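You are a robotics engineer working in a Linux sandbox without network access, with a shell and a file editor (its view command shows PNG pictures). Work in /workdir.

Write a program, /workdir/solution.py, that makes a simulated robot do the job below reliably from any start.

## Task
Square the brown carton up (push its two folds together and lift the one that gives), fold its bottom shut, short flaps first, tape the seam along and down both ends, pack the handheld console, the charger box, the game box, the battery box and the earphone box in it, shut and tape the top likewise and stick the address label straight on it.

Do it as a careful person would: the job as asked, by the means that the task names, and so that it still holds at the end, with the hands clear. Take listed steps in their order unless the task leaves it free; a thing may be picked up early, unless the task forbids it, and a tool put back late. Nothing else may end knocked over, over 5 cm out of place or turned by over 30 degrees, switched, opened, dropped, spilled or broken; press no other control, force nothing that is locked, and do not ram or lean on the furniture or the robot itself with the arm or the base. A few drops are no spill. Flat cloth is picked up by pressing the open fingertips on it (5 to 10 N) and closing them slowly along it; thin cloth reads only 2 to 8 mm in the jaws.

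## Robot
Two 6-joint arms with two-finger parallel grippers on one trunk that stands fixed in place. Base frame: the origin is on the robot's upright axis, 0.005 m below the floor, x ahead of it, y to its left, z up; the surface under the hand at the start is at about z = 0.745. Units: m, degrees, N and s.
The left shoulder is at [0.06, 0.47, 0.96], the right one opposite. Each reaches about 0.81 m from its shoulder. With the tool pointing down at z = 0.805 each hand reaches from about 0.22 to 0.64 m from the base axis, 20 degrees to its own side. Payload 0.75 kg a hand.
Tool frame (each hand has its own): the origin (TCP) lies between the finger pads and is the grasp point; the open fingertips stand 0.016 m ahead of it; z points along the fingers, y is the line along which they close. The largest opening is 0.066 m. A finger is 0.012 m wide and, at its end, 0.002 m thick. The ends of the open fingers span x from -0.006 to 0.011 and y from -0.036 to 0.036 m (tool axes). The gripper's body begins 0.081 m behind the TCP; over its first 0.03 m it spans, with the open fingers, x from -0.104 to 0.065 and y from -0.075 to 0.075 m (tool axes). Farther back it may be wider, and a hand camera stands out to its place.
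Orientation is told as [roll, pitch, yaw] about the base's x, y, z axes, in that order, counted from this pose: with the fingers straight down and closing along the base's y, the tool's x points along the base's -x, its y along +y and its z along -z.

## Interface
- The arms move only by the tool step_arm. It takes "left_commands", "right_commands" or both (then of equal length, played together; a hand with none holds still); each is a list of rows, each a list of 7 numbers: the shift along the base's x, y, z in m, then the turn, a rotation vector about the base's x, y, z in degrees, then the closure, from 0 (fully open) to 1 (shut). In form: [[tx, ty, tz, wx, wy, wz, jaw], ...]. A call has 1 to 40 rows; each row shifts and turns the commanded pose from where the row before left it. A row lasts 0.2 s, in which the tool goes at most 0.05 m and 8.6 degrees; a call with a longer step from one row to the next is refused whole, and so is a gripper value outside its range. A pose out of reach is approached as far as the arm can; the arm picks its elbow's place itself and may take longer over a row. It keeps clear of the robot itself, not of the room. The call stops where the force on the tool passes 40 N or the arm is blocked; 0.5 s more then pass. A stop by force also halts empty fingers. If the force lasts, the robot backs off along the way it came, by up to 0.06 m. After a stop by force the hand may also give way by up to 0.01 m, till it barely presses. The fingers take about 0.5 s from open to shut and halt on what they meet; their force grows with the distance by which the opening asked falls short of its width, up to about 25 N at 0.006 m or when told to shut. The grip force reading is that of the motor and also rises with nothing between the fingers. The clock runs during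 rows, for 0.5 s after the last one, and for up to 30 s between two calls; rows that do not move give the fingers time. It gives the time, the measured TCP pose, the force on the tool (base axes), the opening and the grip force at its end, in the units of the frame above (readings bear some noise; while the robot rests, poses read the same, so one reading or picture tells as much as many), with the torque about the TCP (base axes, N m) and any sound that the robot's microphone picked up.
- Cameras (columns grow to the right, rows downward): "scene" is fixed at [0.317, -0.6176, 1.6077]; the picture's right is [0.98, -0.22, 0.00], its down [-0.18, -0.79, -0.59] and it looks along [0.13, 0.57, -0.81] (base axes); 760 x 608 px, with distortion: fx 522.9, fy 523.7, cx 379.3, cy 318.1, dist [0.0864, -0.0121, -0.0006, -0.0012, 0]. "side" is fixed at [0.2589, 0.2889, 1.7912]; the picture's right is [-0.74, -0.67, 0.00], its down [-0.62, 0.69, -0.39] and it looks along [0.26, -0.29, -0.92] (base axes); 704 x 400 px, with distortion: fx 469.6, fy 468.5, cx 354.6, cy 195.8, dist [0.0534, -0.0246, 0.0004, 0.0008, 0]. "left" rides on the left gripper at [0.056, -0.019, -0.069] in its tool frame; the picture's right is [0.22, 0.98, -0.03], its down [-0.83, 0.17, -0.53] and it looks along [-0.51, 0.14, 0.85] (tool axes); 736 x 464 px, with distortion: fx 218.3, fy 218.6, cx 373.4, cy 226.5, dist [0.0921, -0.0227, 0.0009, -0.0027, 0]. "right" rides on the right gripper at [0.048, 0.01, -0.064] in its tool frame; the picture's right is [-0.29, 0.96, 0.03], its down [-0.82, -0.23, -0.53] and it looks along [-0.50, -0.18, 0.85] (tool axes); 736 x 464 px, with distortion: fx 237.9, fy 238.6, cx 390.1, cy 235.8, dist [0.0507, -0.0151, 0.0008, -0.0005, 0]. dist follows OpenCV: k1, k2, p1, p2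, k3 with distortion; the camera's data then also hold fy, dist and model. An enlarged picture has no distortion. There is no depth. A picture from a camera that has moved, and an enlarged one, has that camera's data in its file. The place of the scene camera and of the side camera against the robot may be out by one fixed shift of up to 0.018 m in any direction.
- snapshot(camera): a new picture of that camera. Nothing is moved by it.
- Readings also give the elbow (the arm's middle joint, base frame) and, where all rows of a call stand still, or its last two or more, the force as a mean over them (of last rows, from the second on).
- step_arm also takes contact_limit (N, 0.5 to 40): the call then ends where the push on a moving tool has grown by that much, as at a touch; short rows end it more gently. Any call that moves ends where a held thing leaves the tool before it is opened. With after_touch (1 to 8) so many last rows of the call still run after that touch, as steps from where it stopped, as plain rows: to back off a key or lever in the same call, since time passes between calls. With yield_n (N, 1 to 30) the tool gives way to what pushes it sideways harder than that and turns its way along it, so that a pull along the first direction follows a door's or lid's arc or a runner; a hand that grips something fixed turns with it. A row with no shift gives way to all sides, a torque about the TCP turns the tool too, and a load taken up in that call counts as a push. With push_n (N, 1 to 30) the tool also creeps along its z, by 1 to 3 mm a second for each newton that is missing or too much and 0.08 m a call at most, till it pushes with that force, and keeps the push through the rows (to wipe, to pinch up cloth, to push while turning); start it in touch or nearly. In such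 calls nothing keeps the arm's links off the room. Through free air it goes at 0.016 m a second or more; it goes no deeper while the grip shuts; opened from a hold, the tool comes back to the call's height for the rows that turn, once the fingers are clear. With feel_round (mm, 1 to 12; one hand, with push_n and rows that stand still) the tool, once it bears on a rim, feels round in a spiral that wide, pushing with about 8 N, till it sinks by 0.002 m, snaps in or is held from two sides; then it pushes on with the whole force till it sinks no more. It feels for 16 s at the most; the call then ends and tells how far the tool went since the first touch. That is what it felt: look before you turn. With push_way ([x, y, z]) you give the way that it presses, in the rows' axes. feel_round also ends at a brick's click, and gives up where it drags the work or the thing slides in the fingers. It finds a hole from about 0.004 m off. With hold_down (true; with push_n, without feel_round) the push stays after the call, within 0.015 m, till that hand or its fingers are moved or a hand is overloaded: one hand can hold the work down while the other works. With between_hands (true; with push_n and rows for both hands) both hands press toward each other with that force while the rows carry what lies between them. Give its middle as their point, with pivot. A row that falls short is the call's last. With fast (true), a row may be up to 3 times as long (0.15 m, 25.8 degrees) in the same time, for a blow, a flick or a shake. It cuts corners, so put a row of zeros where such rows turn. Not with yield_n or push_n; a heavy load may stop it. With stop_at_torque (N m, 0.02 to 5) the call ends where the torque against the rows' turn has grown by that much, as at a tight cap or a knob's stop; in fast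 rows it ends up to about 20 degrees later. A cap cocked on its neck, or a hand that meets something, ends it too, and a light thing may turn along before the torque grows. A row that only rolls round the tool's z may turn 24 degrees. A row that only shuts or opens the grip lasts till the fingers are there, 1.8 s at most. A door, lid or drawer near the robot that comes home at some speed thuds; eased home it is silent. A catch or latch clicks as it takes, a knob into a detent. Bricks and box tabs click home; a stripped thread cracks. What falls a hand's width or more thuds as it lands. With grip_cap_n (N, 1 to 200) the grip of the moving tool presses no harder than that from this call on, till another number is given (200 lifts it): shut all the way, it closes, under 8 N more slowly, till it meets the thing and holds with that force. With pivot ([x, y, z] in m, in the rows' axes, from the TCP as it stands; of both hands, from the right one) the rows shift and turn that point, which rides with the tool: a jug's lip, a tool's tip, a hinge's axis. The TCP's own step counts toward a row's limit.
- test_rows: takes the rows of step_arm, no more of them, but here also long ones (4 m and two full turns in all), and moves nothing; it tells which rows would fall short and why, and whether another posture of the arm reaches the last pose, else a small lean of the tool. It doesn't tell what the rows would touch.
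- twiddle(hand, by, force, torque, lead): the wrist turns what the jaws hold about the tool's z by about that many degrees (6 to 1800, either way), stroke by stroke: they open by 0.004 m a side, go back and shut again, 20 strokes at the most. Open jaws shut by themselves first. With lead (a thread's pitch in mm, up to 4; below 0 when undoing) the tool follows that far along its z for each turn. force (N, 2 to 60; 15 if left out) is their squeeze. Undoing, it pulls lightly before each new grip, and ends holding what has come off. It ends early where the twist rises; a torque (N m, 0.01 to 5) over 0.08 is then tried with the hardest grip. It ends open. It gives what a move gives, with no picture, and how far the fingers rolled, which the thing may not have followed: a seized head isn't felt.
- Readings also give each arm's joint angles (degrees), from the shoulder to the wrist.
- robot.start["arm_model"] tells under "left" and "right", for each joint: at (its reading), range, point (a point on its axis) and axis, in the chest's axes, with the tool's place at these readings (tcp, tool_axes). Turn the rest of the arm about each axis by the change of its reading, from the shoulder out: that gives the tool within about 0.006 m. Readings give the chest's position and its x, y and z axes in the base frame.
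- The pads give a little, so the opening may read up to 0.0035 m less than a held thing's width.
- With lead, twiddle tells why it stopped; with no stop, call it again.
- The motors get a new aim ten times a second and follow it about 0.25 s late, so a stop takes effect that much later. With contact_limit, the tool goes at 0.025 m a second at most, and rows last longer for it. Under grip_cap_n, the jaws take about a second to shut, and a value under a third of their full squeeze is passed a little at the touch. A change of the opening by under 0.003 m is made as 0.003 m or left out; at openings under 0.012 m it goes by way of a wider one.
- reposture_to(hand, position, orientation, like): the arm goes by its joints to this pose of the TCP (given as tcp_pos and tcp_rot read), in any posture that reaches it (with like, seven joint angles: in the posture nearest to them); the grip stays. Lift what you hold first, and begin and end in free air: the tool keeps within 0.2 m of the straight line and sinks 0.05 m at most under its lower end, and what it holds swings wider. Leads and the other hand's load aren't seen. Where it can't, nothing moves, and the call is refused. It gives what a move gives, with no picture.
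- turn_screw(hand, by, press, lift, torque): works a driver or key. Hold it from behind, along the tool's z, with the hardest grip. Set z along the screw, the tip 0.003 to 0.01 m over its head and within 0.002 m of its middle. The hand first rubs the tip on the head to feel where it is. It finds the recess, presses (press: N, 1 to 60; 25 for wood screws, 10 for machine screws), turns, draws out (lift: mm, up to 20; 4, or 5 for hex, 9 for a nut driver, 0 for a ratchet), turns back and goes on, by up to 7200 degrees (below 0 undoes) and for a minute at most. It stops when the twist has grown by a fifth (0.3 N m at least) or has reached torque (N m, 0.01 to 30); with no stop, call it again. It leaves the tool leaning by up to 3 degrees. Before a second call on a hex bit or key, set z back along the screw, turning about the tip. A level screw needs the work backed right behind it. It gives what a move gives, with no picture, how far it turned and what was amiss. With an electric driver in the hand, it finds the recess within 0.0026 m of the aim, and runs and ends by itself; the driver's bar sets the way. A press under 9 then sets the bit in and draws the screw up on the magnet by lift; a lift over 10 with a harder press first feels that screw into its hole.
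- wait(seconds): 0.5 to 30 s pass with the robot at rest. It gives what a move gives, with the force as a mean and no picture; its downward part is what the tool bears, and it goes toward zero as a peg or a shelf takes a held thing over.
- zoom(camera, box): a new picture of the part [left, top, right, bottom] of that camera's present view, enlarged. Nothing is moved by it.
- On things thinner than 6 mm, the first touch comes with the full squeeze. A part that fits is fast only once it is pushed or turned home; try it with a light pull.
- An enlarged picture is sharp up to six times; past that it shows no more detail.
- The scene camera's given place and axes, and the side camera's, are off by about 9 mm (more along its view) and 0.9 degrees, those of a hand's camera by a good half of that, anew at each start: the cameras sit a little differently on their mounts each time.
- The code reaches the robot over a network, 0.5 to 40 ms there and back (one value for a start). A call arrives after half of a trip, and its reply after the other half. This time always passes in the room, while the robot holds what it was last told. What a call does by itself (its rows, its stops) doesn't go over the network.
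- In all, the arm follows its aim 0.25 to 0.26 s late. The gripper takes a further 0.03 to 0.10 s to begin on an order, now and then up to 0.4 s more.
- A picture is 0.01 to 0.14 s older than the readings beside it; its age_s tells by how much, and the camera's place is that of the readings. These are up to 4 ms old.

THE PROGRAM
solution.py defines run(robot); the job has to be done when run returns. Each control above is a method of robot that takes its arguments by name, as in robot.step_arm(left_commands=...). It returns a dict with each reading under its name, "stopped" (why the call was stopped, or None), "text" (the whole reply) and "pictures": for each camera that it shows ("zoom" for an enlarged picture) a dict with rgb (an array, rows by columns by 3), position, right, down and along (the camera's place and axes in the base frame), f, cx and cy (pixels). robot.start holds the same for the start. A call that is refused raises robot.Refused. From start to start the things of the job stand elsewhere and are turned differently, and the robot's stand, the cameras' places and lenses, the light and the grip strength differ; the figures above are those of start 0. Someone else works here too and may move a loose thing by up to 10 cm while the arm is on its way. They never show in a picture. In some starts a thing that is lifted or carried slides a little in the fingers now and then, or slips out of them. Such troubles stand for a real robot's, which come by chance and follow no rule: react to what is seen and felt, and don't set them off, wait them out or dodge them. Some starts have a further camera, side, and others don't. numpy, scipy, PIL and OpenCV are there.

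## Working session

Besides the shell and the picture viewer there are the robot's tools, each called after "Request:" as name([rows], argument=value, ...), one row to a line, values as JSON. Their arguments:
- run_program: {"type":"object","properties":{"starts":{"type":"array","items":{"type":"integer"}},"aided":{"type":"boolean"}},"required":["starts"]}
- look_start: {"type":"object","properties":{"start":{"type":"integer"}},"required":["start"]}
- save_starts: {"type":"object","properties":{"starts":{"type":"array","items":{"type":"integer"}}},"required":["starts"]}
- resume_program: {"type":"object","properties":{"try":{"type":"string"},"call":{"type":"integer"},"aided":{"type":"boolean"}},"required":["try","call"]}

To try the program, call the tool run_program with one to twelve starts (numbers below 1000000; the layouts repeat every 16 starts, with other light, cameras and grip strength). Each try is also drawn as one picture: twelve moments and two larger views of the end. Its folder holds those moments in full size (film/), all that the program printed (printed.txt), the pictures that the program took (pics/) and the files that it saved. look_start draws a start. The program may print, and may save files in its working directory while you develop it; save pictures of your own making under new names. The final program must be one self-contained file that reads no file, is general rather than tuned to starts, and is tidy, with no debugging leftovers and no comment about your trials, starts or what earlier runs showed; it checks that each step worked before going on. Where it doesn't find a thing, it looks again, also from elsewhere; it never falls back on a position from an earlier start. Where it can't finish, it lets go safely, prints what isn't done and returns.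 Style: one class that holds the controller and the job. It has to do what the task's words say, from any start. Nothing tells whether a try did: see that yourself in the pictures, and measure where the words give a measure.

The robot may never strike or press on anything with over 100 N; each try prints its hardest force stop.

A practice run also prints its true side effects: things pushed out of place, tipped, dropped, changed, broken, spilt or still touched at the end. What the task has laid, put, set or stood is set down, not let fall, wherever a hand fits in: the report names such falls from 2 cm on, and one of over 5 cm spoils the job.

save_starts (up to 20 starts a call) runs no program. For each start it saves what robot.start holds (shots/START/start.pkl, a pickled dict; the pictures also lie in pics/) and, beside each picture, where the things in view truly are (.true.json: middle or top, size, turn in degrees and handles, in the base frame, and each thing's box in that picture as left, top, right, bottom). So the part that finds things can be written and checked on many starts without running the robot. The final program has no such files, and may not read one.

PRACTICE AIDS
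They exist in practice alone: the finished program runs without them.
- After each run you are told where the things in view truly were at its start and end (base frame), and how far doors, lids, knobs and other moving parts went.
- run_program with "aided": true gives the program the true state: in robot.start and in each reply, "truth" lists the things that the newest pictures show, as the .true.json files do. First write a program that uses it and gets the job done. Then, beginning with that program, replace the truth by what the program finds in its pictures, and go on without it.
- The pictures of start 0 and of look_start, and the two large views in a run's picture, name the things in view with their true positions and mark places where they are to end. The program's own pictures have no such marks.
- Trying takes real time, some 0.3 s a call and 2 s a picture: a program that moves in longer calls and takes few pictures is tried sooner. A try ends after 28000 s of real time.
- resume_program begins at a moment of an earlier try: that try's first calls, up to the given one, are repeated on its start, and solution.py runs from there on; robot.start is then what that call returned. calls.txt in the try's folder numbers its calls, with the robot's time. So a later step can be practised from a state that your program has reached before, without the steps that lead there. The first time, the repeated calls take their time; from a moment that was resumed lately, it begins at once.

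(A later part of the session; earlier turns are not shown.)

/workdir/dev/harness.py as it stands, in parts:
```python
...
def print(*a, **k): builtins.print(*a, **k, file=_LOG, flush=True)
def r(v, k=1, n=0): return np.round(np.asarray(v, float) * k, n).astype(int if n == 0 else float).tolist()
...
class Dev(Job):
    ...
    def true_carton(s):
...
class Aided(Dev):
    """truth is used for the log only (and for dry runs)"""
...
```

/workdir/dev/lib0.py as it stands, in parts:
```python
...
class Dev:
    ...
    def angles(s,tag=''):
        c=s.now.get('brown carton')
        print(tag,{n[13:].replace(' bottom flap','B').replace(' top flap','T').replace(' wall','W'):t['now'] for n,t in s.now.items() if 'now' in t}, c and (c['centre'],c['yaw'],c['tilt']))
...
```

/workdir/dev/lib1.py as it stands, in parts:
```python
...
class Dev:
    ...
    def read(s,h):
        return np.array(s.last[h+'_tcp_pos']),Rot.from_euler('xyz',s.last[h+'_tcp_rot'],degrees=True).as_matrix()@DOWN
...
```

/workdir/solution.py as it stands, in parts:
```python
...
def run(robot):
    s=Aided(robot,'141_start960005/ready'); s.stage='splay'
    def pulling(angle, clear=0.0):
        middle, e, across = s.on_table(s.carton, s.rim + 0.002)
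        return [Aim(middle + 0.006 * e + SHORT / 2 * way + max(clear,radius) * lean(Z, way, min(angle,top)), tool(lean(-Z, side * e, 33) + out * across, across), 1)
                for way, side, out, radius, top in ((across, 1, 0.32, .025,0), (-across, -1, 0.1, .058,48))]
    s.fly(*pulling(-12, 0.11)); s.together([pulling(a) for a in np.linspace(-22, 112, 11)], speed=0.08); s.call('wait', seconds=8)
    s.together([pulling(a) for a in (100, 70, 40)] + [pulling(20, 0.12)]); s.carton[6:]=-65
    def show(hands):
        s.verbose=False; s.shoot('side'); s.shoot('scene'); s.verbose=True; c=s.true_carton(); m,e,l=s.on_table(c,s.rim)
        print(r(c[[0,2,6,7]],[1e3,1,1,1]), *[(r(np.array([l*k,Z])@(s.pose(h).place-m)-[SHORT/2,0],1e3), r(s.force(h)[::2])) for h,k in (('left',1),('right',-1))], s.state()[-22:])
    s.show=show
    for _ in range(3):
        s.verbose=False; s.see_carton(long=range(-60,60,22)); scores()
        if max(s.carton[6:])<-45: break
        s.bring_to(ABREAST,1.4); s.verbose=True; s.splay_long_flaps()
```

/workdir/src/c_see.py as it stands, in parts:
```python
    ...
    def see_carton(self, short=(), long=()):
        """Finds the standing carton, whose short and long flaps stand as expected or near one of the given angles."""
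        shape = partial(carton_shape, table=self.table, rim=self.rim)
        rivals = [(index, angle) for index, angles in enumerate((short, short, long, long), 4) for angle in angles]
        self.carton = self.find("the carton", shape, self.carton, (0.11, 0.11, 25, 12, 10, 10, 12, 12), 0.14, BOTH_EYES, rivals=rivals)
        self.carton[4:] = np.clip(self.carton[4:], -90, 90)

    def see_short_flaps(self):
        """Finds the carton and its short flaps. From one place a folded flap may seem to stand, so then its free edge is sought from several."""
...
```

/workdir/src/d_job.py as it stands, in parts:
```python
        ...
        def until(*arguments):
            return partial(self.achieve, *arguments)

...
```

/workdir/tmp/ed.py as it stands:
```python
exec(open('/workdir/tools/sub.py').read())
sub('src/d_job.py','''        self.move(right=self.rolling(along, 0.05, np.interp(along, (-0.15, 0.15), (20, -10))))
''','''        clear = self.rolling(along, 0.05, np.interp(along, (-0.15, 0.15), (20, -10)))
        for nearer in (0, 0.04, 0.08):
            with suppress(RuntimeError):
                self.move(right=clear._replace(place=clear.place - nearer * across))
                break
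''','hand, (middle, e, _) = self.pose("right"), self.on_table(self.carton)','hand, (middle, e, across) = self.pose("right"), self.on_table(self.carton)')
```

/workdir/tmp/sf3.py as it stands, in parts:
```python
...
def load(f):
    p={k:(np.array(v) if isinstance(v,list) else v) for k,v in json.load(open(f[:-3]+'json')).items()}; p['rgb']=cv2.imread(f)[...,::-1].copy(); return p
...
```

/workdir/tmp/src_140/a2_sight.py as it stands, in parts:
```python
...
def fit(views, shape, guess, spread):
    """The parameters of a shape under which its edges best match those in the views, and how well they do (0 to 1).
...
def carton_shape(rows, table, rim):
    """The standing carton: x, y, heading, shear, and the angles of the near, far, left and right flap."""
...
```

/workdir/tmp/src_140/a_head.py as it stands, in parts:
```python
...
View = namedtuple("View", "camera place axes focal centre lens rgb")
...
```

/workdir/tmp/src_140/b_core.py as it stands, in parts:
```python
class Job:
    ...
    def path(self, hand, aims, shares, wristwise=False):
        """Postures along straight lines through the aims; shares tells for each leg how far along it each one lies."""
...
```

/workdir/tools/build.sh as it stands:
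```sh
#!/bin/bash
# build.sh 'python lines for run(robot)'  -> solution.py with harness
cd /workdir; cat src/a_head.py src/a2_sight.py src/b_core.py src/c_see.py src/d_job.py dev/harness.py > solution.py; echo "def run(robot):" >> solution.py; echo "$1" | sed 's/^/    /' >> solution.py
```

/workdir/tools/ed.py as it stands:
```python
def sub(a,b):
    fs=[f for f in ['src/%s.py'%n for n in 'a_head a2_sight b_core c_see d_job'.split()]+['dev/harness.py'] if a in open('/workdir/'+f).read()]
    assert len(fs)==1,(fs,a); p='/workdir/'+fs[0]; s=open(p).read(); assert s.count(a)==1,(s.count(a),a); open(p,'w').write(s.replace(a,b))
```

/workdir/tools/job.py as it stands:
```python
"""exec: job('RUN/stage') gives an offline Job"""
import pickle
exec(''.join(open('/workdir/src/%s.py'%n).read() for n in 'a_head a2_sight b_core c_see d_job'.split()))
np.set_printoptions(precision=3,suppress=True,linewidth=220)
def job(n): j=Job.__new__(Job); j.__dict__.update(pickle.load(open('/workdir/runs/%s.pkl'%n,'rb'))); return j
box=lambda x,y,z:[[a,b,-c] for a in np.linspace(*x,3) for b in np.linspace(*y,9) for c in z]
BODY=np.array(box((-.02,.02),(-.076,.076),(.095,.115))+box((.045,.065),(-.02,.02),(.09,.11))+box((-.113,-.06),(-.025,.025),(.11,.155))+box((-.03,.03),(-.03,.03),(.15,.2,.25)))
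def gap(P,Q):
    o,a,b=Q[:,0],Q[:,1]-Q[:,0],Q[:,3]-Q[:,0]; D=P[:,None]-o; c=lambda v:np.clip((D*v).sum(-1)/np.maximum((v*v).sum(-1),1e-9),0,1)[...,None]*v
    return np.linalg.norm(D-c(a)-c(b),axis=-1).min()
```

Request:
resume_program(try="141_start960005", call=236, aided=true)

```text
start 960005: the program ran to its end; ended at 540 s after 55 calls; force stops 0; side effects: none; picture: runs/147_start960005/film.png
truly, at the start (base frame, m): brown carton middle [0.47, 0.054, 0.746], turned -92.0 degrees; handheld console middle [0.485, 0.475, 0.762], turned 163.0 degrees; brown carton inside top [0.425, 0.055, 0.823], turned -92.0 degrees; charger box middle [0.451, 0.376, 0.769], turned 103.0 degrees; game box middle [0.564, 0.378, 0.761], turned 110.0 degrees; battery box middle [0.482, 0.258, 0.762], turned -174.0 degrees; earphone box middle [0.587, 0.277, 0.765], turned -155.0 degrees; address label middle [0.418, -0.393, 0.828], turned -88.0 degrees; brown carton back bottom flap middle [0.377, -0.093, 0.755], turned to 0.0 degrees (shut 90.0, open 0.0); brown carton front bottom flap middle [0.381, 0.057, 0.746], turned to 0.0 degrees (shut 90.0, open 0.0); brown carton left bottom flap middle [0.386, 0.092, 0.753], turned to 0.0 degrees (shut 90.0, open 0.0); brown carton right bottom flap middle [0.379, -0.128, 0.749], turned to -0.0 degrees (shut 90.0, open 0.0); black job board middle [0.542, 0.367, 0.748], turned -172.0 degrees; brown carton back wall middle [0.465, -0.096, 0.755], turned to 178.0 degrees (shut 90.0, open 0.0); brown carton left wall middle [0.471, 0.089, 0.753], turned to 2.0 degrees (shut 90.0, open 0.0); brown carton right wall middle [0.464, -0.131, 0.749], turned to 2.0 degrees (shut 90.0, open 0.0)
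truly, at the end (base frame, m): brown carton middle [0.5, 0.056, 0.797], turned -90.0 degrees; handheld console middle [0.485, 0.475, 0.762], turned 163.0 degrees; brown carton inside top [0.424, 0.057, 0.752], turned -90.0 degrees; charger box middle [0.451, 0.376, 0.769], turned 103.0 degrees; game box middle [0.564, 0.378, 0.761], turned 110.0 degrees; battery box middle [0.482, 0.258, 0.762], turned -174.0 degrees; earphone box middle [0.587, 0.277, 0.765], turned -155.0 degrees; address label middle [0.418, -0.393, 0.828], turned -88.0 degrees; brown carton left top flap middle [0.424, 0.168, 0.882], turned to 0.0 degrees (shut 90.0, open 0.0); brown carton right top flap middle [0.423, -0.056, 0.882], turned to 0.1 degrees (shut 90.0, open 0.0); brown carton back top flap middle [0.313, 0.056, 0.866], turned to -60.9 degrees (shut 90.0, open 0.0); brown carton left wall middle [0.424, 0.168, 0.797], turned to 89.5 degrees (shut 90.0, open 0.0); brown carton right wall middle [0.423, -0.056, 0.797], turned to 89.5 degrees (shut 90.0, open 0.0); brown carton back wall middle [0.347, 0.056, 0.797], turned to 90.5 degrees (shut 90.0, open 0.0); brown carton front top flap middle [0.534, 0.056, 0.866], turned to -61.8 degrees (shut 90.0, open 0.0); brown carton left bottom flap middle [0.424, 0.13, 0.75], turned to 89.8 degrees (shut 90.0, open 0.0)
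truly, parts that move: brown carton back bottom flap turns from 90 (shut) to 0 (open) degrees: 0 at the start, 0 to 90.2 on the way, 90.2 at the end; brown carton front bottom flap turns from 90 (shut) to 0 (open) degrees: 0 at the start, 0 to 90.2 on the way, 90.1 at the end; brown carton left bottom flap turns from 90 (shut) to 0 (open) degrees: 0 at the start, 0 to 89.9 on the way, 89.8 at the end; brown carton right bottom flap turns from 90 (shut) to 0 (open) degrees: -0 at the start, -0 to 89.9 on the way, 89.9 at the end; brown carton back wall turns from 90 (shut) to 0 (open) degrees: 178 at the start, 90.4 to 178 on the way, 90.5 at the end; brown carton left wall turns from 90 (shut) to 0 (open) degrees: 2 at the start, 2 to 89.6 on the way, 89.5 at the end; brown carton right wall turns from 90 (shut) to 0 (open) degrees: 2 at the start, 2 to 89.6 on the way, 89.5 at the end; brown carton left top flap turns from 90 (shut) to 0 (open) degrees: 0 at the start, 0 to 0 on the way, 0 at the end
```

```bash
cd /workdir && cut -c1-120 runs/147_start960005/log.txt
```

```text
  carton [442, 61, -94, 0, 1, 1, -1, -86] err [0, -1, -1, -1, 1, 1, -1, -67] [0.17, 0.18, 0.18, 0.19, 0.2, 0.18, 0.18, 0
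  carton [426, 56, -90, 0, 1, 0, -2, -86] err [0, -1, -1, -1, 1, 0, -1, -67] [0.19] #27
[426, -89, 0, -19] ([-23, 109], [1, -1]) ([-22, 112], [0, 0]) C[503, 58, 797] -89/90
[434, -92, -103, -34] ([49, -5], [1, 4]) ([-10, 2], [2, 6]) C[510, 54, 797] -92/90
[408, -96, -62, -20] ([58, 116], [0, 0]) ([24, 112], [-1, -1]) C[485, 44, 797] -96/90
  carton [409, 50, -97, 0, 1, 1, -61, -19] err [1, -2, -1, 0, 1, 1, 1, 1] [0.23, 0.23, 0.2, 0.19, 0.2, 0.2, 0.2, 0.23, 0
  carton [424, 55, -90, 0, 0, 2, -61, -17] err [0, -2, 0, 0, 0, 2, 1, 3] [0.23] #29
[424, -90, -62, -20] ([-24, 110], [1, 0]) ([-22, 111], [0, 0]) C[501, 58, 797] -90/90
[419, -90, -62, -103] ([-6, -10], [0, -1]) ([46, -11], [-1, 4]) C[499, 58, 805] -90/93
[424, -90, -62, -61] ([42, 115], [2, 0]) ([41, 114], [1, 0]) C[500, 56, 797] -90/90
  carton [423, 54, -91, 0, 1, 2, -63, -58] err [-1, -2, -1, -1, 1, 2, -1, 3] [0.27, 0.27, 0.24, 0.24, 0.24, 0.25, 0.24, 
```

```bash
cd /workdir; sed -n 1,92p src/c_see.py; grep -n "def carton_shape" -A22 src/a2_sight.py; grep -n "see_long\|see_short\|short=\|long=" src/*.py
```

```text
    def vantage(self, hand, eye, at):
        """The aim at which the hand's camera looks from one place at another."""
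        _, picture, (place, axes) = self.first[hand]
        way = unit(at - eye)
        turned = tool(way, np.cross(Z, way)) @ tool(picture["along"] @ axes, Y).T
        return Aim(eye - turned @ ((picture["position"] - place) @ axes), turned, 0, 0)

    def survey(self):
        """Learns where the hands and the cameras truly are."""
        self.fly(*[Aim(np.array([0.33, 0.35 * SIDE[hand], 1.05]), DOWN) for hand in HANDS])
        shots = []
        for posture in SURVEY:
            self.fly(*[Aim(*forward(hand, MIRROR[hand] * posture)[:2]) for hand in HANDS])
            shots += [self.shoot(hand) for hand in HANDS]
        self.fly(*[Aim(np.array([0.25, 0.52 * SIDE[hand], 1.05]), DOWN) for hand in HANDS])
        for camera in self.fixed:
            shots.append(self.shoot(camera))
            shots += [self.shoot(camera, np.array(at), 0.2) for at in ((0.8, 0.04, 0.87), (0.5, 0.42, 0.75), (0.42, -0.32, 0.78), (0.45, 0.03, 0.75))]
        agreeing = self.adjust(shots)
        for hand, other in (HANDS, HANDS[::-1]):
            if agreeing[hand] < 200:
                self.watch_fingers(hand, other)

    def watch_fingers(self, hand, other):
        """Finds the joints' offsets of a hand whose camera is dazzled, by where the other cameras see its fingers."""
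        slopes, misses, noise, at = [], [], np.repeat([0.002, 0.03], 3), np.array([0.45, 0.04 * SIDE[hand], 0.88])
        for yaw, tilt in ((0, 70), (0, 35), (45, 25), (90, 35), (90, 70), (115, 55)):
            self.fly(**{hand: Aim(at, facing(level(yaw * SIDE[other])[0], tilt)), other: self.vantage(other, at + [-0.08, 0.24 * SIDE[other], 0.2], at - 0.05 * Z)})
            arm = self.pose(hand)
            found = fit(self.look(arm.place, 0.1, [other]), partial(loose_shape, fingers_body(), *arm[:2]), np.zeros(6), np.repeat([0.03, 8], 3))[0]
            slopes.append(np.radians(jacobian(arm).T))
            misses.append(np.r_[arm.axes @ found[:3], arm.axes @ np.radians(found[3:])])
        self.offset[hand] += least_squares(lambda by: np.r_[((slopes @ by - misses) / noise).ravel(), by / PLAY], np.zeros(6), loss="cauchy").x
        self.take_over(hand)
        self.fly(**{hand: self.shifted(hand, 0.15 * (Z + SIDE[hand] * Y))})

    def eye_view(self, hand):
        return without_fingers(self.view(*self.shoot(hand)), self.pose(hand), self.width(hand))

    def look(self, at, half, hands):
        """Views of a place from some hands and from the fixed cameras."""
        return [self.eye_view(hand) for hand in hands] + [self.view(*self.shoot(camera, at, half)) for camera in self.fixed]

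    def looks(self, at, half, eyes, glance=False):
        """Ever new sets of views of a place, each with how much more widely to search. A glance, from where the hands are, may come first."""
        if glance:
            yield self.look(at, half, eyes), 0
        for step, wider in ((0 * Z, 0), (0.08 * X, 0.04), (0.08 * Z, 0.12)):
            self.fly(**{hand: self.vantage(hand, eye + step, at) for hand, eye in eyes.items()})
            yield self.look(at, half + wider, eyes), wider

    def find(self, what, shape, guess, spread, sure, eyes, glance=False, rivals=()):
        """The parameters of a shape that fits fresh views with a sure score. Rivals are other guesses for single parameters."""
        lines = shape(np.array([guess], float))[0].reshape(-1, 3)
        at = (lines.min(0) + lines.max(0)) / 2
        for views, wider in self.looks(at, max(0.16, np.linalg.norm(lines - at, axis=1).max()), eyes, glance):
            found, score = fit(views, shape, guess, np.r_[spread[:3] + wider * np.array([1, 1, 200]), spread[3:]])
            for index, value in rivals:
                rival = fit(views, shape, np.r_[found[:index], value, found[index + 1:]], np.r_[np.divide(spread[:4], 10), spread[4:]])
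                found, score = max((found, score), rival, key=lambda fitted: fitted[1])
            if score > sure:
                return found
        raise RuntimeError(f"{what} is not to be seen")

    def see_sleeve(self, glance=False):
        self.sleeve = self.find("the carton", partial(sleeve_shape, rim=self.rim), [*self.sleeve, self.table], (0.12, 0.16, 35, 60, 0.003), 0.12, BOTH_EYES, glance)[:4]
        self.sleeve[3] = max(self.sleeve[3], 2)

    def see_carton(self, short=(), long=()):
        """Finds the standing carton, whose short and long flaps stand as expected or near one of the given angles."""
        shape = partial(carton_shape, table=self.table, rim=self.rim)
        rivals = [(index, angle) for index, angles in enumerate((short, short, long, long), 4) for angle in angles]
        self.carton = self.find("the carton", shape, self.carton, (0.11, 0.11, 25, 12, 10, 10, 12, 12), 0.14, BOTH_EYES, rivals=rivals)
        self.carton[4:] = np.clip(self.carton[4:], -90, 90)

    def see_short_flaps(self):
        """Finds the carton and its short flaps. From one place a folded flap may seem to stand, so then its free edge is sought from several."""
        def free_edge(index, rows):
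            lines, plates = carton_shape(rows, self.table, self.rim)
            return lines[:, [4 * index + 2]], plates

        angles = range(0, 90, 20)
        self.see_carton(short=angles)
        for index in 4 + np.flatnonzero(self.carton[4:6] < 78):
            views = [view for views, _ in self.looks(self.on_table(self.carton, 0.12)[0], 0.2, BOTH_EYES) for view in views]
            guesses = [np.r_[self.carton[:index], angle, self.carton[index + 1:]] for angle in angles]
            fits = [fit(views, partial(free_edge, index), guess, np.repeat([0.003, 1.5, 11, 11], 2)) for guess in guesses]
            self.carton[index] = max(fits, key=lambda fitted: fitted[1])[0][index]

    def see_rest(self):
        """Finds out whether the squared carton lies or stands, after a try to lay it down or to stand it up."""
109:def carton_shape(rows, table, rim):
110-    """The standing carton: x, y, heading, shear, and the angles of the near, far, left and right flap."""
111-    along, across = np.tile(X, (len(rows), 1)), level(rows[:, 3])[1]
112-    ring = np.stack([a * (LONG / 2 + 0.001) * along + b * (SHORT / 2 + 0.002) * across for a, b in ((-1, -1), (-1, 1), (1, 1), (1, -1))], 1) + rim * Z
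113-    start, end = ring[:, [0, 2, 1, 3]], ring[:, [1, 3, 2, 0]]
114-    hinge = unit(end - start)
115-    flaps = swept(start + 0.004 * hinge, end - 0.004 * hinge, FLAP * lean(Z, np.cross(hinge, Z), np.clip(rows[:, 4:], -90, 90)))
116-    flaps[:, :2] -= 0.003 * Z
117-    plates = placed(rows, np.hstack([swept(start, end, -rim * Z), flaps]), table)
118-    return edges_of(plates), plates
119-
120-
121-def item_shape(rows, name, table):
122-    """An item: x, y, heading, its size as a share of the usual one, the height of its foot, its roll and pitch, and the face that it lies on."""
123-    plates, sizes = block((-0.5, -0.5, -0.5), (0.5, 0.5, 0.5)), np.outer(rows[:, 3] / rows[0, 3], size_of(name, rows[0]))
124-    if "console" in name and not rows[0, 7]:
125-        plates = np.vstack([plates * [1, 1, 0.7], *[plates[:1] * SCREEN] * 2])
126-    tilted = plates * sizes[:, None, None] @ turn(-rows[:, 5:] * [1, 1, 0])[:, None]
127-    plates = placed(rows, tilted, table + rows[:, 4] + sizes[:, 2] / 2)
128-    return edges_of(plates), plates
129-
130-
131-def gun_body():
src/c_see.py:70:    def see_carton(self, short=(), long=()):
src/c_see.py:77:    def see_short_flaps(self):
src/c_see.py:84:        self.see_carton(short=angles)
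src/c_see.py:109:        self.see_carton(long=(48, 70, 90))
src/d_job.py:591:            yield f"fold the {end}'s short flaps", until(self.fold_short_flaps, self.see_short_flaps, lambda: all(np.sort(self.carton[4:6]) > (60, 78)), "a short flap stays up")
src/d_job.py:593:            yield f"fold the {end}'s long flaps", until(self.fold_long_flaps, see_long, lambda: min(self.carton[6:]) > 25, "a long flap stays up")
src/d_job.py:596:        see_long = partial(self.see_carton, long=range(-60, 60, 22))
src/d_job.py:604:        yield "spread the top flaps", until(self.splay_long_flaps, see_long, lambda: max(self.carton[6:]) < -45, "a long flap stays up", 6)
```

```bash
cd /workdir && python3 - <<'E'
import sys; sys.path.insert(0,'tools')
from ed import sub
sub('''    def see_carton(self, short=(), long=()):
        """Finds the standing carton, whose short and long flaps stand as expected or near one of the given angles."""''','''    def see_carton(self, flaps=(), angles=()):
        """Finds the standing carton. Its flaps stand as expected or, if they are named, maybe near one of the given angles."""''')
sub('''[(index, angle) for index, angles in enumerate((short, short, long, long), 4) for angle in angles]''','''[(index, angle) for index in flaps for angle in angles]''')
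sub('''    def see_short_flaps(self):
        """Finds the carton and its short flaps. From one place a folded flap may seem to stand, so then its free edge is sought from several."""''','''    def see_flaps(self, flaps, angles, usual):
        """Finds the carton and some of its flaps. From one place their angles may deceive, so the free edge of an unusual one is sought from several."""''')
sub('''        angles = range(0, 90, 20)
        self.see_carton(short=angles)
        for index in 4 + np.flatnonzero(self.carton[4:6] < 78):''','''        self.see_carton(flaps, angles)
        for index in [index for index in flaps if abs(self.carton[index] - usual) > 12]:''')
sub('self.see_carton(long=(48, 70, 90))','self.see_carton(LONG_FLAPS, (48, 70, 90))')
sub('until(self.fold_short_flaps, self.see_short_flaps,','until(self.fold_short_flaps, see_short,')
sub('''        see_long = partial(self.see_carton, long=range(-60, 60, 22))''','''        see_short = partial(self.see_flaps, SHORT_FLAPS, range(0, 90, 20), 90)
        see_spread = partial(self.see_flaps, LONG_FLAPS, range(-60, 60, 22), -62)
        see_long = partial(self.see_carton, LONG_FLAPS, range(-60, 60, 22))''')
sub('until(self.splay_long_flaps, see_long,','until(self.splay_long_flaps, see_spread,')
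sub('''ABREAST = (0.425, 0.055, -90)
''','''ABREAST = (0.425, 0.055, -90)
SHORT_FLAPS, LONG_FLAPS = (4, 5), (6, 7)  # where their angles stand among the carton's parameters
''')
E
sed -i 's/s.see_carton(long=range(-60,60,22))/s.see_flaps(LONG_FLAPS,range(-60,60,22),-62); print("  seen", r(s.carton[6:]))/' tmp/p11.txt
tools/build.sh "$(sed -e 's/RUN/141_start960005/; s/FAR/.025,0/; s/NEAR/.058,48/' tmp/p11.txt)"
```

```text
(no output)
```

Request:
resume_program(try="141_start960005", call=236, aided=true)

```text
start 960005: the program ran to its end; ended at 560 s after 100 calls; force stops 0; side effects: none; picture: runs/148_start960005/film.png
truly, at the start (base frame, m): brown carton middle [0.47, 0.054, 0.746], turned -92.0 degrees; handheld console middle [0.485, 0.475, 0.762], turned 163.0 degrees; brown carton inside top [0.425, 0.055, 0.823], turned -92.0 degrees; charger box middle [0.451, 0.376, 0.769], turned 103.0 degrees; game box middle [0.564, 0.378, 0.761], turned 110.0 degrees; battery box middle [0.482, 0.258, 0.762], turned -174.0 degrees; earphone box middle [0.587, 0.277, 0.765], turned -155.0 degrees; address label middle [0.418, -0.393, 0.828], turned -88.0 degrees; brown carton back bottom flap middle [0.377, -0.093, 0.755], turned to 0.0 degrees (shut 90.0, open 0.0); brown carton front bottom flap middle [0.381, 0.057, 0.746], turned to 0.0 degrees (shut 90.0, open 0.0); brown carton left bottom flap middle [0.386, 0.092, 0.753], turned to 0.0 degrees (shut 90.0, open 0.0); brown carton right bottom flap middle [0.379, -0.128, 0.749], turned to -0.0 degrees (shut 90.0, open 0.0); black job board middle [0.542, 0.367, 0.748], turned -172.0 degrees; brown carton back wall middle [0.465, -0.096, 0.755], turned to 178.0 degrees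 (shut 90.0, open 0.0); brown carton left wall middle [0.471, 0.089, 0.753], turned to 2.0 degrees (shut 90.0, open 0.0); brown carton right wall middle [0.464, -0.131, 0.749], turned to 2.0 degrees (shut 90.0, open 0.0)
truly, at the end (base frame, m): brown carton middle [0.503, 0.055, 0.797], turned -91.0 degrees; handheld console middle [0.485, 0.475, 0.762], turned 163.0 degrees; brown carton inside top [0.426, 0.057, 0.752], turned -91.0 degrees; charger box middle [0.451, 0.376, 0.769], turned 103.0 degrees; game box middle [0.564, 0.378, 0.761], turned 110.0 degrees; battery box middle [0.482, 0.258, 0.762], turned -174.0 degrees; earphone box middle [0.587, 0.277, 0.765], turned -155.0 degrees; address label middle [0.418, -0.393, 0.828], turned -88.0 degrees; brown carton left top flap middle [0.428, 0.168, 0.882], turned to 0.0 degrees (shut 90.0, open 0.0); brown carton right top flap middle [0.424, -0.056, 0.882], turned to 0.1 degrees (shut 90.0, open 0.0); brown carton back top flap middle [0.316, 0.057, 0.867], turned to -59.3 degrees (shut 90.0, open 0.0); brown carton left wall middle [0.428, 0.168, 0.797], turned to 89.5 degrees (shut 90.0, open 0.0); brown carton right wall middle [0.424, -0.056, 0.797], turned to 89.5 degrees (shut 90.0, open 0.0); brown carton back wall middle [0.349, 0.057, 0.797], turned to 90.5 degrees (shut 90.0, open 0.0); brown carton front top flap middle [0.537, 0.055, 0.864], turned to -63.8 degrees (shut 90.0, open 0.0); brown carton left bottom flap middle [0.427, 0.13, 0.75], turned to 89.8 degrees (shut 90.0, open 0.0)
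truly, parts that move: brown carton back bottom flap turns from 90 (shut) to 0 (open) degrees: 0 at the start, 0 to 90.2 on the way, 90.2 at the end; brown carton front bottom flap turns from 90 (shut) to 0 (open) degrees: 0 at the start, 0 to 90.2 on the way, 90.1 at the end; brown carton left bottom flap turns from 90 (shut) to 0 (open) degrees: 0 at the start, 0 to 89.9 on the way, 89.8 at the end; brown carton right bottom flap turns from 90 (shut) to 0 (open) degrees: -0 at the start, -0 to 89.9 on the way, 89.9 at the end; brown carton back wall turns from 90 (shut) to 0 (open) degrees: 178 at the start, 90.4 to 178 on the way, 90.5 at the end; brown carton left wall turns from 90 (shut) to 0 (open) degrees: 2 at the start, 2 to 89.6 on the way, 89.5 at the end; brown carton right wall turns from 90 (shut) to 0 (open) degrees: 2 at the start, 2 to 89.6 on the way, 89.5 at the end; brown carton left top flap turns from 90 (shut) to 0 (open) degrees: 0 at the start, 0 to 0 on the way, 0 at the end
```

```bash
cd /workdir && cut -c1-90 runs/148_start960005/log.txt; tools/build.sh "$(sed -e 's/RUN/141_start960007/; s/FAR/.025,0/; s/NEAR/.058,112/' tmp/p11.txt)"
```

```text
  carton [442, 60, -94, 1, 1, 2, -1, -19] err [0, -2, -1, 0, 1, 2, -1, 0] [0.17, 0.17, 0.1
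  seen [-4, -71]
  carton [426, 55, -90, 1, 0, 3, -2, -59] err [1, -3, -1, 0, 0, 3, -1, -40] [0.19] #33
[425, -89, 0, -19] ([-22, 111], [1, 0]) ([-22, 111], [0, 0]) C[502, 59, 797] -89/90
[434, -91, -106, -34] ([49, -8], [2, 3]) ([-10, 2], [0, 6]) C[511, 55, 797] -91/90
[408, -95, -64, -20] ([60, 114], [1, -1]) ([22, 113], [0, -1]) C[485, 46, 797] -95/90
  carton [408, 50, -95, 1, -1, 2, -65, -82] err [0, -2, -1, 1, -1, 2, -1, -62] [0.22, 0.22
  seen [-65, -19]
  carton [426, 55, -91, 0, 0, 2, -62, -19] err [0, -2, -1, 0, 0, 2, 1, 1] [0.24] #38
[426, -90, -64, -20] ([-24, 112], [1, 0]) ([-21, 111], [1, -1]) C[503, 57, 797] -90/90
[421, -91, -64, -100] ([-6, -10], [-2, -1]) ([46, -10], [1, 4]) C[501, 55, 807] -91/94
[426, -91, -64, -59] ([41, 115], [3, 0]) ([41, 113], [1, -1]) C[503, 55, 797] -91/90
  carton [425, 55, -91, 0, 0, 0, -64, -57] err [-1, -1, 0, -1, 0, 0, 0, 3] [0.27, 0.27, 0.
  seen [-64, -57]
```

Request:
resume_program(try="141_start960007", call=259, aided=true)

```text
start 960007: the program ran to its end; ended at 522 s after 39 calls; force stops 0; side effects: none; picture: runs/149_start960007/film.png
truly, at the start (base frame, m): brown carton middle [0.51, 0.07, 0.742], turned -101.0 degrees; handheld console middle [0.452, 0.36, 0.757], turned -81.0 degrees; brown carton inside top [0.466, 0.079, 0.818], turned -101.0 degrees; charger box middle [0.537, 0.267, 0.765], turned -8.0 degrees; game box middle [0.545, 0.402, 0.757], turned -137.0 degrees; battery box middle [0.629, 0.257, 0.758], turned 106.0 degrees; earphone box middle [0.669, 0.34, 0.761], turned 43.0 degrees; address label middle [0.345, -0.392, 0.823], turned -92.0 degrees; brown carton back bottom flap middle [0.393, -0.059, 0.751], turned to 0.0 degrees (shut 90.0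, open 0.0); brown carton back wall middle [0.48, -0.077, 0.751], turned to 178.0 degrees (shut 90.0, open 0.0); brown carton front bottom flap middle [0.423, 0.088, 0.742], turned to 0.0 degrees (shut 90.0, open 0.0); brown carton left bottom flap middle [0.433, 0.122, 0.748], turned to 0.0 degrees (shut 90.0, open 0.0); brown carton left wall middle [0.517, 0.105, 0.748], turned to 2.0 degrees (shut 90.0, open 0.0); brown carton back top flap middle [0.567, -0.094, 0.751], turned to 0.0 degrees (shut 90.0, open 0.0); red tape gun middle [0.408, -0.276, 0.777], turned -2.0 degrees; brown carton front top flap middle [0.597, 0.053, 0.742], turned to 0.0 degrees (shut 90.0, open 0.0)
truly, at the end (base frame, m): brown carton middle [0.493, 0.049, 0.792], turned -93.0 degrees; handheld console middle [0.452, 0.36, 0.757], turned -81.0 degrees; brown carton inside top [0.416, 0.053, 0.748], turned -93.0 degrees; charger box middle [0.537, 0.267, 0.765], turned -8.0 degrees; game box middle [0.545, 0.402, 0.757], turned -137.0 degrees; battery box middle [0.629, 0.257, 0.758], turned 106.0 degrees; earphone box middle [0.669, 0.34, 0.761], turned 43.0 degrees; address label middle [0.345, -0.392, 0.823], turned -92.0 degrees; brown carton left top flap middle [0.422, 0.165, 0.877], turned to 0.0 degrees (shut 90.0, open 0.0); brown carton right top flap middle [0.41, -0.059, 0.877], turned to -0.2 degrees (shut 90.0, open 0.0); brown carton back top flap middle [0.306, 0.059, 0.861], turned to -61.5 degrees (shut 90.0, open 0.0); brown carton left wall middle [0.422, 0.165, 0.792], turned to 89.6 degrees (shut 90.0, open 0.0); brown carton right wall middle [0.41, -0.059, 0.792], turned to 89.6 degrees (shut 90.0, open 0.0); brown carton back wall middle [0.339, 0.057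, 0.792], turned to 90.4 degrees (shut 90.0, open 0.0); red tape gun middle [0.428, -0.273, 0.777], turned -3.0 degrees; brown carton front top flap middle [0.527, 0.047, 0.86], turned to -63.0 degrees (shut 90.0, open 0.0)
truly, parts that move: brown carton back bottom flap turns from 90 (shut) to 0 (open) degrees: 0 at the start, -2.6 to 90.3 on the way, 90.2 at the end; brown carton back wall turns from 90 (shut) to 0 (open) degrees: 178 at the start, 45 to 178 on the way, 90.4 at the end; brown carton front bottom flap turns from 90 (shut) to 0 (open) degrees: 0 at the start, -1.5 to 90.3 on the way, 90.2 at the end; brown carton left bottom flap turns from 90 (shut) to 0 (open) degrees: 0 at the start, 0 to 141.1 on the way, 89.9 at the end; brown carton left wall turns from 90 (shut) to 0 (open) degrees: 2 at the start, 2 to 135 on the way, 89.6 at the end; brown carton back top flap turns from 90 (shut) to 0 (open) degrees: 0 at the start, -104.5 to 1.5 on the way, -61.5 at the end; brown carton front top flap turns from 90 (shut) to 0 (open) degrees: 0 at the start, -107.2 to 3 on the way, -63 at the end; brown carton left top flap turns from 90 (shut) to 0 (open) degrees: 0 at the start, 0 to 0 on the way, 0 at the end
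```

```bash
cd /workdir && cut -c1-90 runs/149_start960007/log.txt
```

```text
  carton [424, 55, -92, 0, -2, 0, -1, -60] err [8, 0, 0, 0, -2, 0, 0, 1] [0.24, 0.24, 0.24
  seen [-3, -60]
[416, -92, -2, -62] ([-15, 110], [0, -1]) ([-31, 111], [0, 0]) C[493, 53, 792] -92/90
[421, -93, -105, -62] ([61, -7], [2, 3]) ([-18, -9], [0, -1]) C[497, 50, 792] -93/90
[416, -93, -63, -62] ([47, 115], [0, -1]) ([32, 112], [1, -1]) C[493, 49, 792] -93/90
  carton [423, 52, -93, 0, 0, 2, -61, -60] err [7, -1, 0, 0, 0, 2, 2, 1] [0.29, 0.28, 0.27
  seen [-61, -60]
```

```bash
cd /workdir; cat tmp/sf5.py; grep -n "^def fit" -A24 src/a2_sight.py
```

```text
exec(open('tools/job.py').read())
import glob,sys,os
from multiprocessing import Pool
cv2.setNumThreads(1)
def loadv(f):
    d=pickle.load(open(f,'rb')); return d,[View(*v)._replace(rgb=cv2.imdecode(v[6],1)) for v in d['views']]
def edge(rows,table,rim,i):
    l,p=carton_shape(rows,table,rim); return l[:,[4*i+2]],p
def one(V,table,rim,c,idx,angles):
    return [[(lambda f:(f[0][i],f[1]))(fit(V,partial(edge,table=table,rim=rim,i=i),np.r_[c[:i],a,c[i+1:]],np.r_[.001,.001,.5,.5,[11]*4])) for a in angles] for i in idx]
def job_of(a):
    kind,f,st=a; d,V=loadv(f); j=job(f.split('/')[1]+'/'+st); return kind,f,j.carton,one(V,j.table,j.rim,j.carton,(4,5),range(0,90,20))
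if __name__=='__main__':
    l,p=carton_shape(np.zeros((1,8)),0,.1); print(l[0,[18,22,26,30]].reshape(4,6))
    T=[]
    for r in sorted(glob.glob('runs/1[0-3]*')):
        for kind,stage,nxt in (('up','stand','short1'),('down','short1','slide1'),('top','short2','slide3')):
            f=sorted(glob.glob(r+'/look_*_%s.pkl'%stage))
            if f and os.path.exists(r+'/%s.pkl'%nxt): T.append((kind,f[-1],nxt))
    R=Pool(2).map(job_of,T); pickle.dump(R,open('tmp/sf5.pkl','wb'))
    for k in ('up','down','top'):
        A=np.array([r[3] for r in R if r[0]==k])[...,1].reshape(-1,5); print(k,len(A),'winner',np.bincount(A.argmax(1),minlength=5)); print(np.percentile(np.c_[A,A[:,0]-A[:,4]],[0,5,50,95,100],axis=0).T)
32:def fit(views, shape, guess, spread):
33-    """The parameters of a shape under which its edges best match those in the views, and how well they do (0 to 1).
34-
35-    The shape turns rows of parameters into line segments and the plates that hide them."""
36-    rng, guess, spread = np.random.default_rng(0), np.array(guess, float), np.array(spread, float)
37-    lines = shape(np.vstack([guess, guess + np.diag(spread) / 100]))[0]
38-    lever = 100 * np.abs(lines[1:] - lines[0]).max((1, 2, 3))
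39-    middle, lengths = lines[0].mean((0, 1)), np.linalg.norm(lines[0, :, 1] - lines[0, :, 0], axis=1)
40-    views = [facing_view(view, middle, round(np.linalg.norm(lines[0] - middle, axis=2).max() + spread[0] + 0.02, 2)) for view in views]
41-    fields = [edge_fields(view) for view in views]
42-    counts = np.ceil(200 * lengths / lengths.sum()).astype(int)
43-    line, share = np.repeat(np.arange(len(counts)), counts), np.float32(np.concatenate([(np.arange(n) + rng.uniform(0.2, 0.8)) / n for n in counts]))
44-
45-    def scores(tries, blur):
46-        lines, plates = shape(tries)
47-        points = lines[0, line, 0] + share[:, None] * (lines[0, line, 1] - lines[0, line, 0])
48-        total, weight = 0, 0
49-        for view, field in zip(views, fields):
50-            shown = unhidden(view, plates[0], points)
51-            local = np.float32((lines - view.place) @ view.axes)
52-            ends = (local[..., 0] + 1j * local[..., 1]) * np.float32(view.focal[0]) / np.maximum(local[..., 2], 0.01)
53-            run = ends[..., 1] - ends[..., 0]
54-            pixels = ends[:, line[shown], 0] + share[shown] * run[:, line[shown]]
55-            row, column = (np.clip(part + np.float32(view.centre[0] + 0.5), 0, len(view.rgb) - 1).astype(np.int32) for part in (pixels.imag, pixels.real))
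56-            total += (field[blur][row, column] * ((run.conj() / (np.abs(run) + 1e-3)) ** 2)[:, line[shown]]).real.sum(1)
```

```bash
cd /workdir && cat > tmp/lf1.py <<'E'
exec(open('tools/job.py').read())
import glob,sys,os
from multiprocessing import Pool
cv2.setNumThreads(1)
def loadv(f):
    d=pickle.load(open(f,'rb')); return d,[View(*v)._replace(rgb=cv2.imdecode(v[6],1)) for v in d['views']]
def edge(rows,table,rim,k):
    l,p=carton_shape(rows,table,rim); return l[:,k],p
A=(-82,-60,-38,-16,6)
def job_of(f):
    d,V=loadv(f); j=Aided.__new__(Aided); j.__dict__.update(d['state']); j.T=d['truth']; c=j.true_carton(); t=c.copy()
    c=fit(V,partial(carton_shape,table=j.table,rim=j.rim),c,[.01,.01,3,3,4,4,4,4])[0]
    return f,t,[[[fit(V,partial(edge,table=j.table,rim=j.rim,k=k),np.r_[c[:i],a,c[i+1:]],np.repeat([.003,1.5,11,11],2))[1] for a in A] for k in ([4*i+2],[4*i+1,4*i+3])] for i in (7,)]
if __name__=='__main__':
    F=sorted(glob.glob('runs/14[1-9]*/look_*_splay.pkl'))+sorted(glob.glob('runs/136*/look_*_splay.pkl'))
    for f,t,s in Pool(2).map(job_of,F): print(f[5:8],f[18:20],f[26:29],r(t[[0,6,7]],[1e3,1,1]),r(s[0][0],100),r(s[0][1],100))
E
python3 tmp/lf1.py
```

```text
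multiprocessing.pool.RemoteTraceback: 
"""
Traceback (most recent call last):
  File "/workdir/tmp/lf1.py", line 11, in job_of
    d,V=loadv(f); j=Aided.__new__(Aided); j.__dict__.update(d['state']); j.T=d['truth']; c=j.true_carton(); t=c.copy()
                    ^^^^^
NameError: name 'Aided' is not defined
"""

The above exception was the direct cause of the following exception:

Traceback (most recent call last):
  File "/workdir/tmp/lf1.py", line 16, in <module>
    for f,t,s in Pool(2).map(job_of,F): print(f[5:8],f[18:20],f[26:29],r(t[[0,6,7]],[1e3,1,1]),r(s[0][0],100),r(s[0][1],100))
                 ~~~~~~~~~~~^^^^^^^^^^
NameError: name 'Aided' is not defined
```

```bash
cd /workdir && cat tools/job.py; sed -i "1a exec(open('dev/harness.py').read().replace(\"open('log.txt', 'w')\",'sys.stdout'))" tmp/lf1.py && python3 tmp/lf1.py 2>&1 | tail -70
```

```text
"""exec: job('RUN/stage') gives an offline Job"""
import pickle
exec(''.join(open('/workdir/src/%s.py'%n).read() for n in 'a_head a2_sight b_core c_see d_job'.split()))
np.set_printoptions(precision=3,suppress=True,linewidth=220)
def job(n): j=Job.__new__(Job); j.__dict__.update(pickle.load(open('/workdir/runs/%s.pkl'%n,'rb'))); return j
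box=lambda x,y,z:[[a,b,-c] for a in np.linspace(*x,3) for b in np.linspace(*y,9) for c in z]
BODY=np.array(box((-.02,.02),(-.076,.076),(.095,.115))+box((.045,.065),(-.02,.02),(.09,.11))+box((-.113,-.06),(-.025,.025),(.11,.155))+box((-.03,.03),(-.03,.03),(.15,.2,.25)))
def gap(P,Q):
    o,a,b=Q[:,0],Q[:,1]-Q[:,0],Q[:,3]-Q[:,0]; D=P[:,None]-o; c=lambda v:np.clip((D*v).sum(-1)/np.maximum((v*v).sum(-1),1e-9),0,1)[...,None]*v
    return np.linalg.norm(D-c(a)-c(b),axis=-1).min()
141 05 026 [439, -65, -61] [19, 33, 5, 14, 11] [9, 36, 12, 12, 27]
141 06 026 [485, 0, -28] [10, 4, 33, 33, 3] [10, 10, 38, 38, 44]
141 07 029 [427, -64, -63] [20, 48, 13, 21, 22] [14, 42, 21, 19, 39]
144 06 026 [422, 0, -28] [15, 15, 42, 43, 16] [4, 6, 36, 36, 38]
145 06 026 [388, -62, -13] [14, 4, 5, 32, 11] [4, 3, 10, 43, 32]
145 06 027 [424, -62, -13] [9, 4, 3, 15, 13] [5, 7, 7, 35, 28]
145 06 028 [385, -65, -62] [8, 8, 10, 10, 12] [8, 5, 5, 8, 7]
145 06 029 [424, -62, -18] [13, 2, 5, 19, 5] [7, 4, 9, 34, 30]
145 06 030 [421, -63, -63] [19, 56, 18, 22, 22] [15, 47, 22, 14, 33]
146 05 026 [430, -2, -61] [30, 42, 6, 10, 9] [10, 39, 13, 14, 29]
146 05 027 [496, 0, -60] [25, 39, 11, 16, 17] [10, 38, 15, 22, 43]
146 05 028 [426, 0, -60] [26, 45, 12, 18, 17] [10, 41, 16, 19, 39]
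146 05 029 [490, 0, -60] [12, 38, 11, 16, 14] [10, 41, 17, 15, 38]
146 05 030 [426, 0, -60] [25, 49, 13, 15, 13] [11, 42, 16, 15, 29]
147 05 026 [442, 0, -19] [29, 27, 9, 20, 14] [3, 3, 10, 23, 30]
147 05 027 [426, 0, -19] [9, 20, 21, 17, 15] [5, 12, 17, 25, 43]
147 05 028 [408, -62, -20] [2, 10, 26, 27, 19] [3, 5, 15, 39, 28]
147 05 029 [424, -62, -20] [13, 16, 18, 19, 19] [3, 6, 8, 28, 23]
147 05 030 [424, -62, -61] [22, 50, 17, 22, 22] [13, 43, 21, 10, 21]
148 05 026 [442, 0, -19] [29, 28, 9, 20, 13] [3, 3, 10, 24, 30]
148 05 027 [442, 0, -19] [28, 29, 12, 18, 14] [4, 4, 7, 30, 29]
148 05 028 [442, 0, -19] [25, 24, 10, 23, 14] [5, 4, 13, 44, 27]
148 05 029 [442, 0, -19] [27, 27, 8, 18, 11] [4, 5, 13, 28, 29]
148 05 030 [442, 0, -19] [28, 28, 10, 19, 13] [4, 4, 8, 28, 25]
148 05 031 [442, 0, -19] [24, 24, 10, 24, 14] [4, 4, 12, 44, 26]
148 05 032 [442, 0, -19] [27, 26, 6, 17, 11] [4, 9, 9, 29, 27]
148 05 033 [425, 0, -19] [3, 13, 14, 15, 8] [3, 10, 15, 28, 42]
148 05 034 [408, -64, -20] [2, 19, 35, 34, 14] [3, 5, 10, 33, 23]
148 05 035 [408, -64, -20] [2, 15, 29, 28, 17] [3, 5, 9, 25, 30]
148 05 036 [408, -64, -20] [4, 10, 16, 32, 22] [4, 5, 21, 46, 26]
148 05 037 [408, -64, -20] [2, 25, 24, 24, 23] [3, 5, 14, 35, 31]
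148 05 038 [426, -64, -20] [11, 18, 17, 17, 9] [4, 4, 4, 29, 22]
148 05 039 [426, -64, -59] [16, 48, 24, 11, 11] [7, 40, 21, 9, 26]
149 07 029 [416, -2, -62] [12, 54, 21, 21, 21] [11, 42, 27, 21, 35]
149 07 030 [416, -2, -62] [23, 62, 20, 21, 21] [13, 42, 26, 26, 40]
149 07 031 [416, -2, -62] [17, 67, 25, 20, 21] [12, 40, 27, 12, 45]
149 07 032 [416, -2, -62] [21, 60, 19, 21, 20] [14, 37, 28, 19, 37]
149 07 033 [416, -63, -62] [15, 57, 21, 19, 20] [14, 45, 29, 19, 39]
136 00 027 [425, -63, -62] [5, 56, 11, 17, 17] [26, 47, 28, 32, 51]
136 03 029 [421, -62, -62] [55, 63, 32, 31, 24] [20, 52, 20, 9, 37]
136 04 029 [419, -64, -62] [27, 64, 2, 13, 21] [14, 38, 18, 15, 46]
136 05 030 [491, -5, -26] [4, 6, 20, 26, 18] [5, 7, 30, 31, 39]
136 05 031 [426, -5, -26] [12, 19, 31, 36, 15] [3, 5, 38, 41, 45]
136 05 032 [491, -5, -26] [3, 6, 25, 26, 19] [4, 5, 30, 30, 41]
136 05 033 [426, -5, -26] [9, 20, 31, 32, 14] [2, 6, 34, 36, 49]
136 05 034 [491, -7, -26] [6, 7, 34, 35, 15] [6, 5, 46, 46, 55]
136 05 035 [423, -7, -26] [1, 17, 33, 40, 20] [4, 9, 30, 39, 38]
136 05 036 [433, -64, -61] [47, 56, 42, 23, 14] [19, 63, 15, 5, 39]
136 07 029 [422, -63, -62] [32, 63, 26, 16, 13] [15, 44, 18, 21, 40]
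136 10 028 [433, -62, -61] [17, 19, 5, 14, 14] [13, 35, 19, 10, 27]
136 11 028 [421, -63, -63] [21, 52, 20, 15, 17] [25, 60, 11, 21, 39]
136 12 029 [432, -65, -63] [20, 52, 11, 23, 12] [28, 55, 26, 10, 40]
```

```bash
cd /workdir && python3 - <<'E'
import sys; sys.path.insert(0,'tools')
from ed import sub
sub('''so the free edge of an unusual one is sought from several."""
        def free_edge(index, rows):
            lines, plates = carton_shape(rows, self.table, self.rim)
            return lines[:, [4 * index + 2]], plates
''','''so the free edges of an unusual one are sought from several.

        The sides of a short flap don't count: those of the standing long ones look the same."""
        def free_edges(index, rows):
            lines, plates = carton_shape(rows, self.table, self.rim)
            return lines[:, 4 * index + np.array([2] if index in SHORT_FLAPS else [1, 2, 3])], plates
''')
sub('partial(free_edge, index)','partial(free_edges, index)')
E
tools/build.sh "$(sed -e 's/RUN/141_start960005/; s/FAR/.025,0/; s/NEAR/.058,48/' tmp/p11.txt)"
```

```text
(no output)
```

Request:
resume_program(try="141_start960005", call=236, aided=true)

```text
start 960005: the program ran to its end; ended at 562 s after 100 calls; force stops 0; side effects: none; picture: runs/150_start960005/film.png
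truly, at the start (base frame, m): brown carton middle [0.47, 0.054, 0.746], turned -92.0 degrees; handheld console middle [0.485, 0.475, 0.762], turned 163.0 degrees; brown carton inside top [0.425, 0.055, 0.823], turned -92.0 degrees; charger box middle [0.451, 0.376, 0.769], turned 103.0 degrees; game box middle [0.564, 0.378, 0.761], turned 110.0 degrees; battery box middle [0.482, 0.258, 0.762], turned -174.0 degrees; earphone box middle [0.587, 0.277, 0.765], turned -155.0 degrees; address label middle [0.418, -0.393, 0.828], turned -88.0 degrees; brown carton back bottom flap middle [0.377, -0.093, 0.755], turned to 0.0 degrees (shut 90.0, open 0.0); brown carton front bottom flap middle [0.381, 0.057, 0.746], turned to 0.0 degrees (shut 90.0, open 0.0); brown carton left bottom flap middle [0.386, 0.092, 0.753], turned to 0.0 degrees (shut 90.0, open 0.0); brown carton right bottom flap middle [0.379, -0.128, 0.749], turned to -0.0 degrees (shut 90.0, open 0.0); black job board middle [0.542, 0.367, 0.748], turned -172.0 degrees; brown carton back wall middle [0.465, -0.096, 0.755], turned to 178.0 degrees (shut 90.0, open 0.0); brown carton left wall middle [0.471, 0.089, 0.753], turned to 2.0 degrees (shut 90.0, open 0.0); brown carton right wall middle [0.464, -0.131, 0.749], turned to 2.0 degrees (shut 90.0, open 0.0)
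truly, at the end (base frame, m): brown carton middle [0.503, 0.056, 0.797], turned -91.0 degrees; handheld console middle [0.485, 0.475, 0.762], turned 163.0 degrees; brown carton inside top [0.426, 0.057, 0.752], turned -91.0 degrees; charger box middle [0.451, 0.376, 0.769], turned 103.0 degrees; game box middle [0.564, 0.378, 0.761], turned 110.0 degrees; battery box middle [0.482, 0.258, 0.762], turned -174.0 degrees; earphone box middle [0.587, 0.277, 0.765], turned -155.0 degrees; address label middle [0.418, -0.393, 0.828], turned -88.0 degrees; brown carton left top flap middle [0.427, 0.168, 0.882], turned to -0.0 degrees (shut 90.0, open 0.0); brown carton right top flap middle [0.425, -0.055, 0.882], turned to 0.1 degrees (shut 90.0, open 0.0); brown carton back top flap middle [0.316, 0.057, 0.867], turned to -60.2 degrees (shut 90.0, open 0.0); brown carton left wall middle [0.427, 0.168, 0.797], turned to 89.5 degrees (shut 90.0, open 0.0); brown carton right wall middle [0.425, -0.055, 0.797], turned to 89.5 degrees (shut 90.0, open 0.0); brown carton back wall middle [0.349, 0.057, 0.797], turned to 90.5 degrees (shut 90.0, open 0.0); brown carton front top flap middle [0.537, 0.056, 0.865], turned to -62.6 degrees (shut 90.0, open 0.0); brown carton left bottom flap middle [0.427, 0.13, 0.75], turned to 89.8 degrees (shut 90.0, open 0.0)
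truly, parts that move: brown carton back bottom flap turns from 90 (shut) to 0 (open) degrees: 0 at the start, 0 to 90.2 on the way, 90.2 at the end; brown carton front bottom flap turns from 90 (shut) to 0 (open) degrees: 0 at the start, 0 to 90.2 on the way, 90.1 at the end; brown carton left bottom flap turns from 90 (shut) to 0 (open) degrees: 0 at the start, 0 to 89.9 on the way, 89.8 at the end; brown carton right bottom flap turns from 90 (shut) to 0 (open) degrees: -0 at the start, -0 to 89.9 on the way, 89.9 at the end; brown carton back wall turns from 90 (shut) to 0 (open) degrees: 178 at the start, 90.4 to 178 on the way, 90.5 at the end; brown carton left wall turns from 90 (shut) to 0 (open) degrees: 2 at the start, 2 to 89.6 on the way, 89.5 at the end; brown carton right wall turns from 90 (shut) to 0 (open) degrees: 2 at the start, 2 to 89.6 on the way, 89.5 at the end; brown carton left top flap turns from 90 (shut) to 0 (open) degrees: 0 at the start, 0 to 0 on the way, -0 at the end
```

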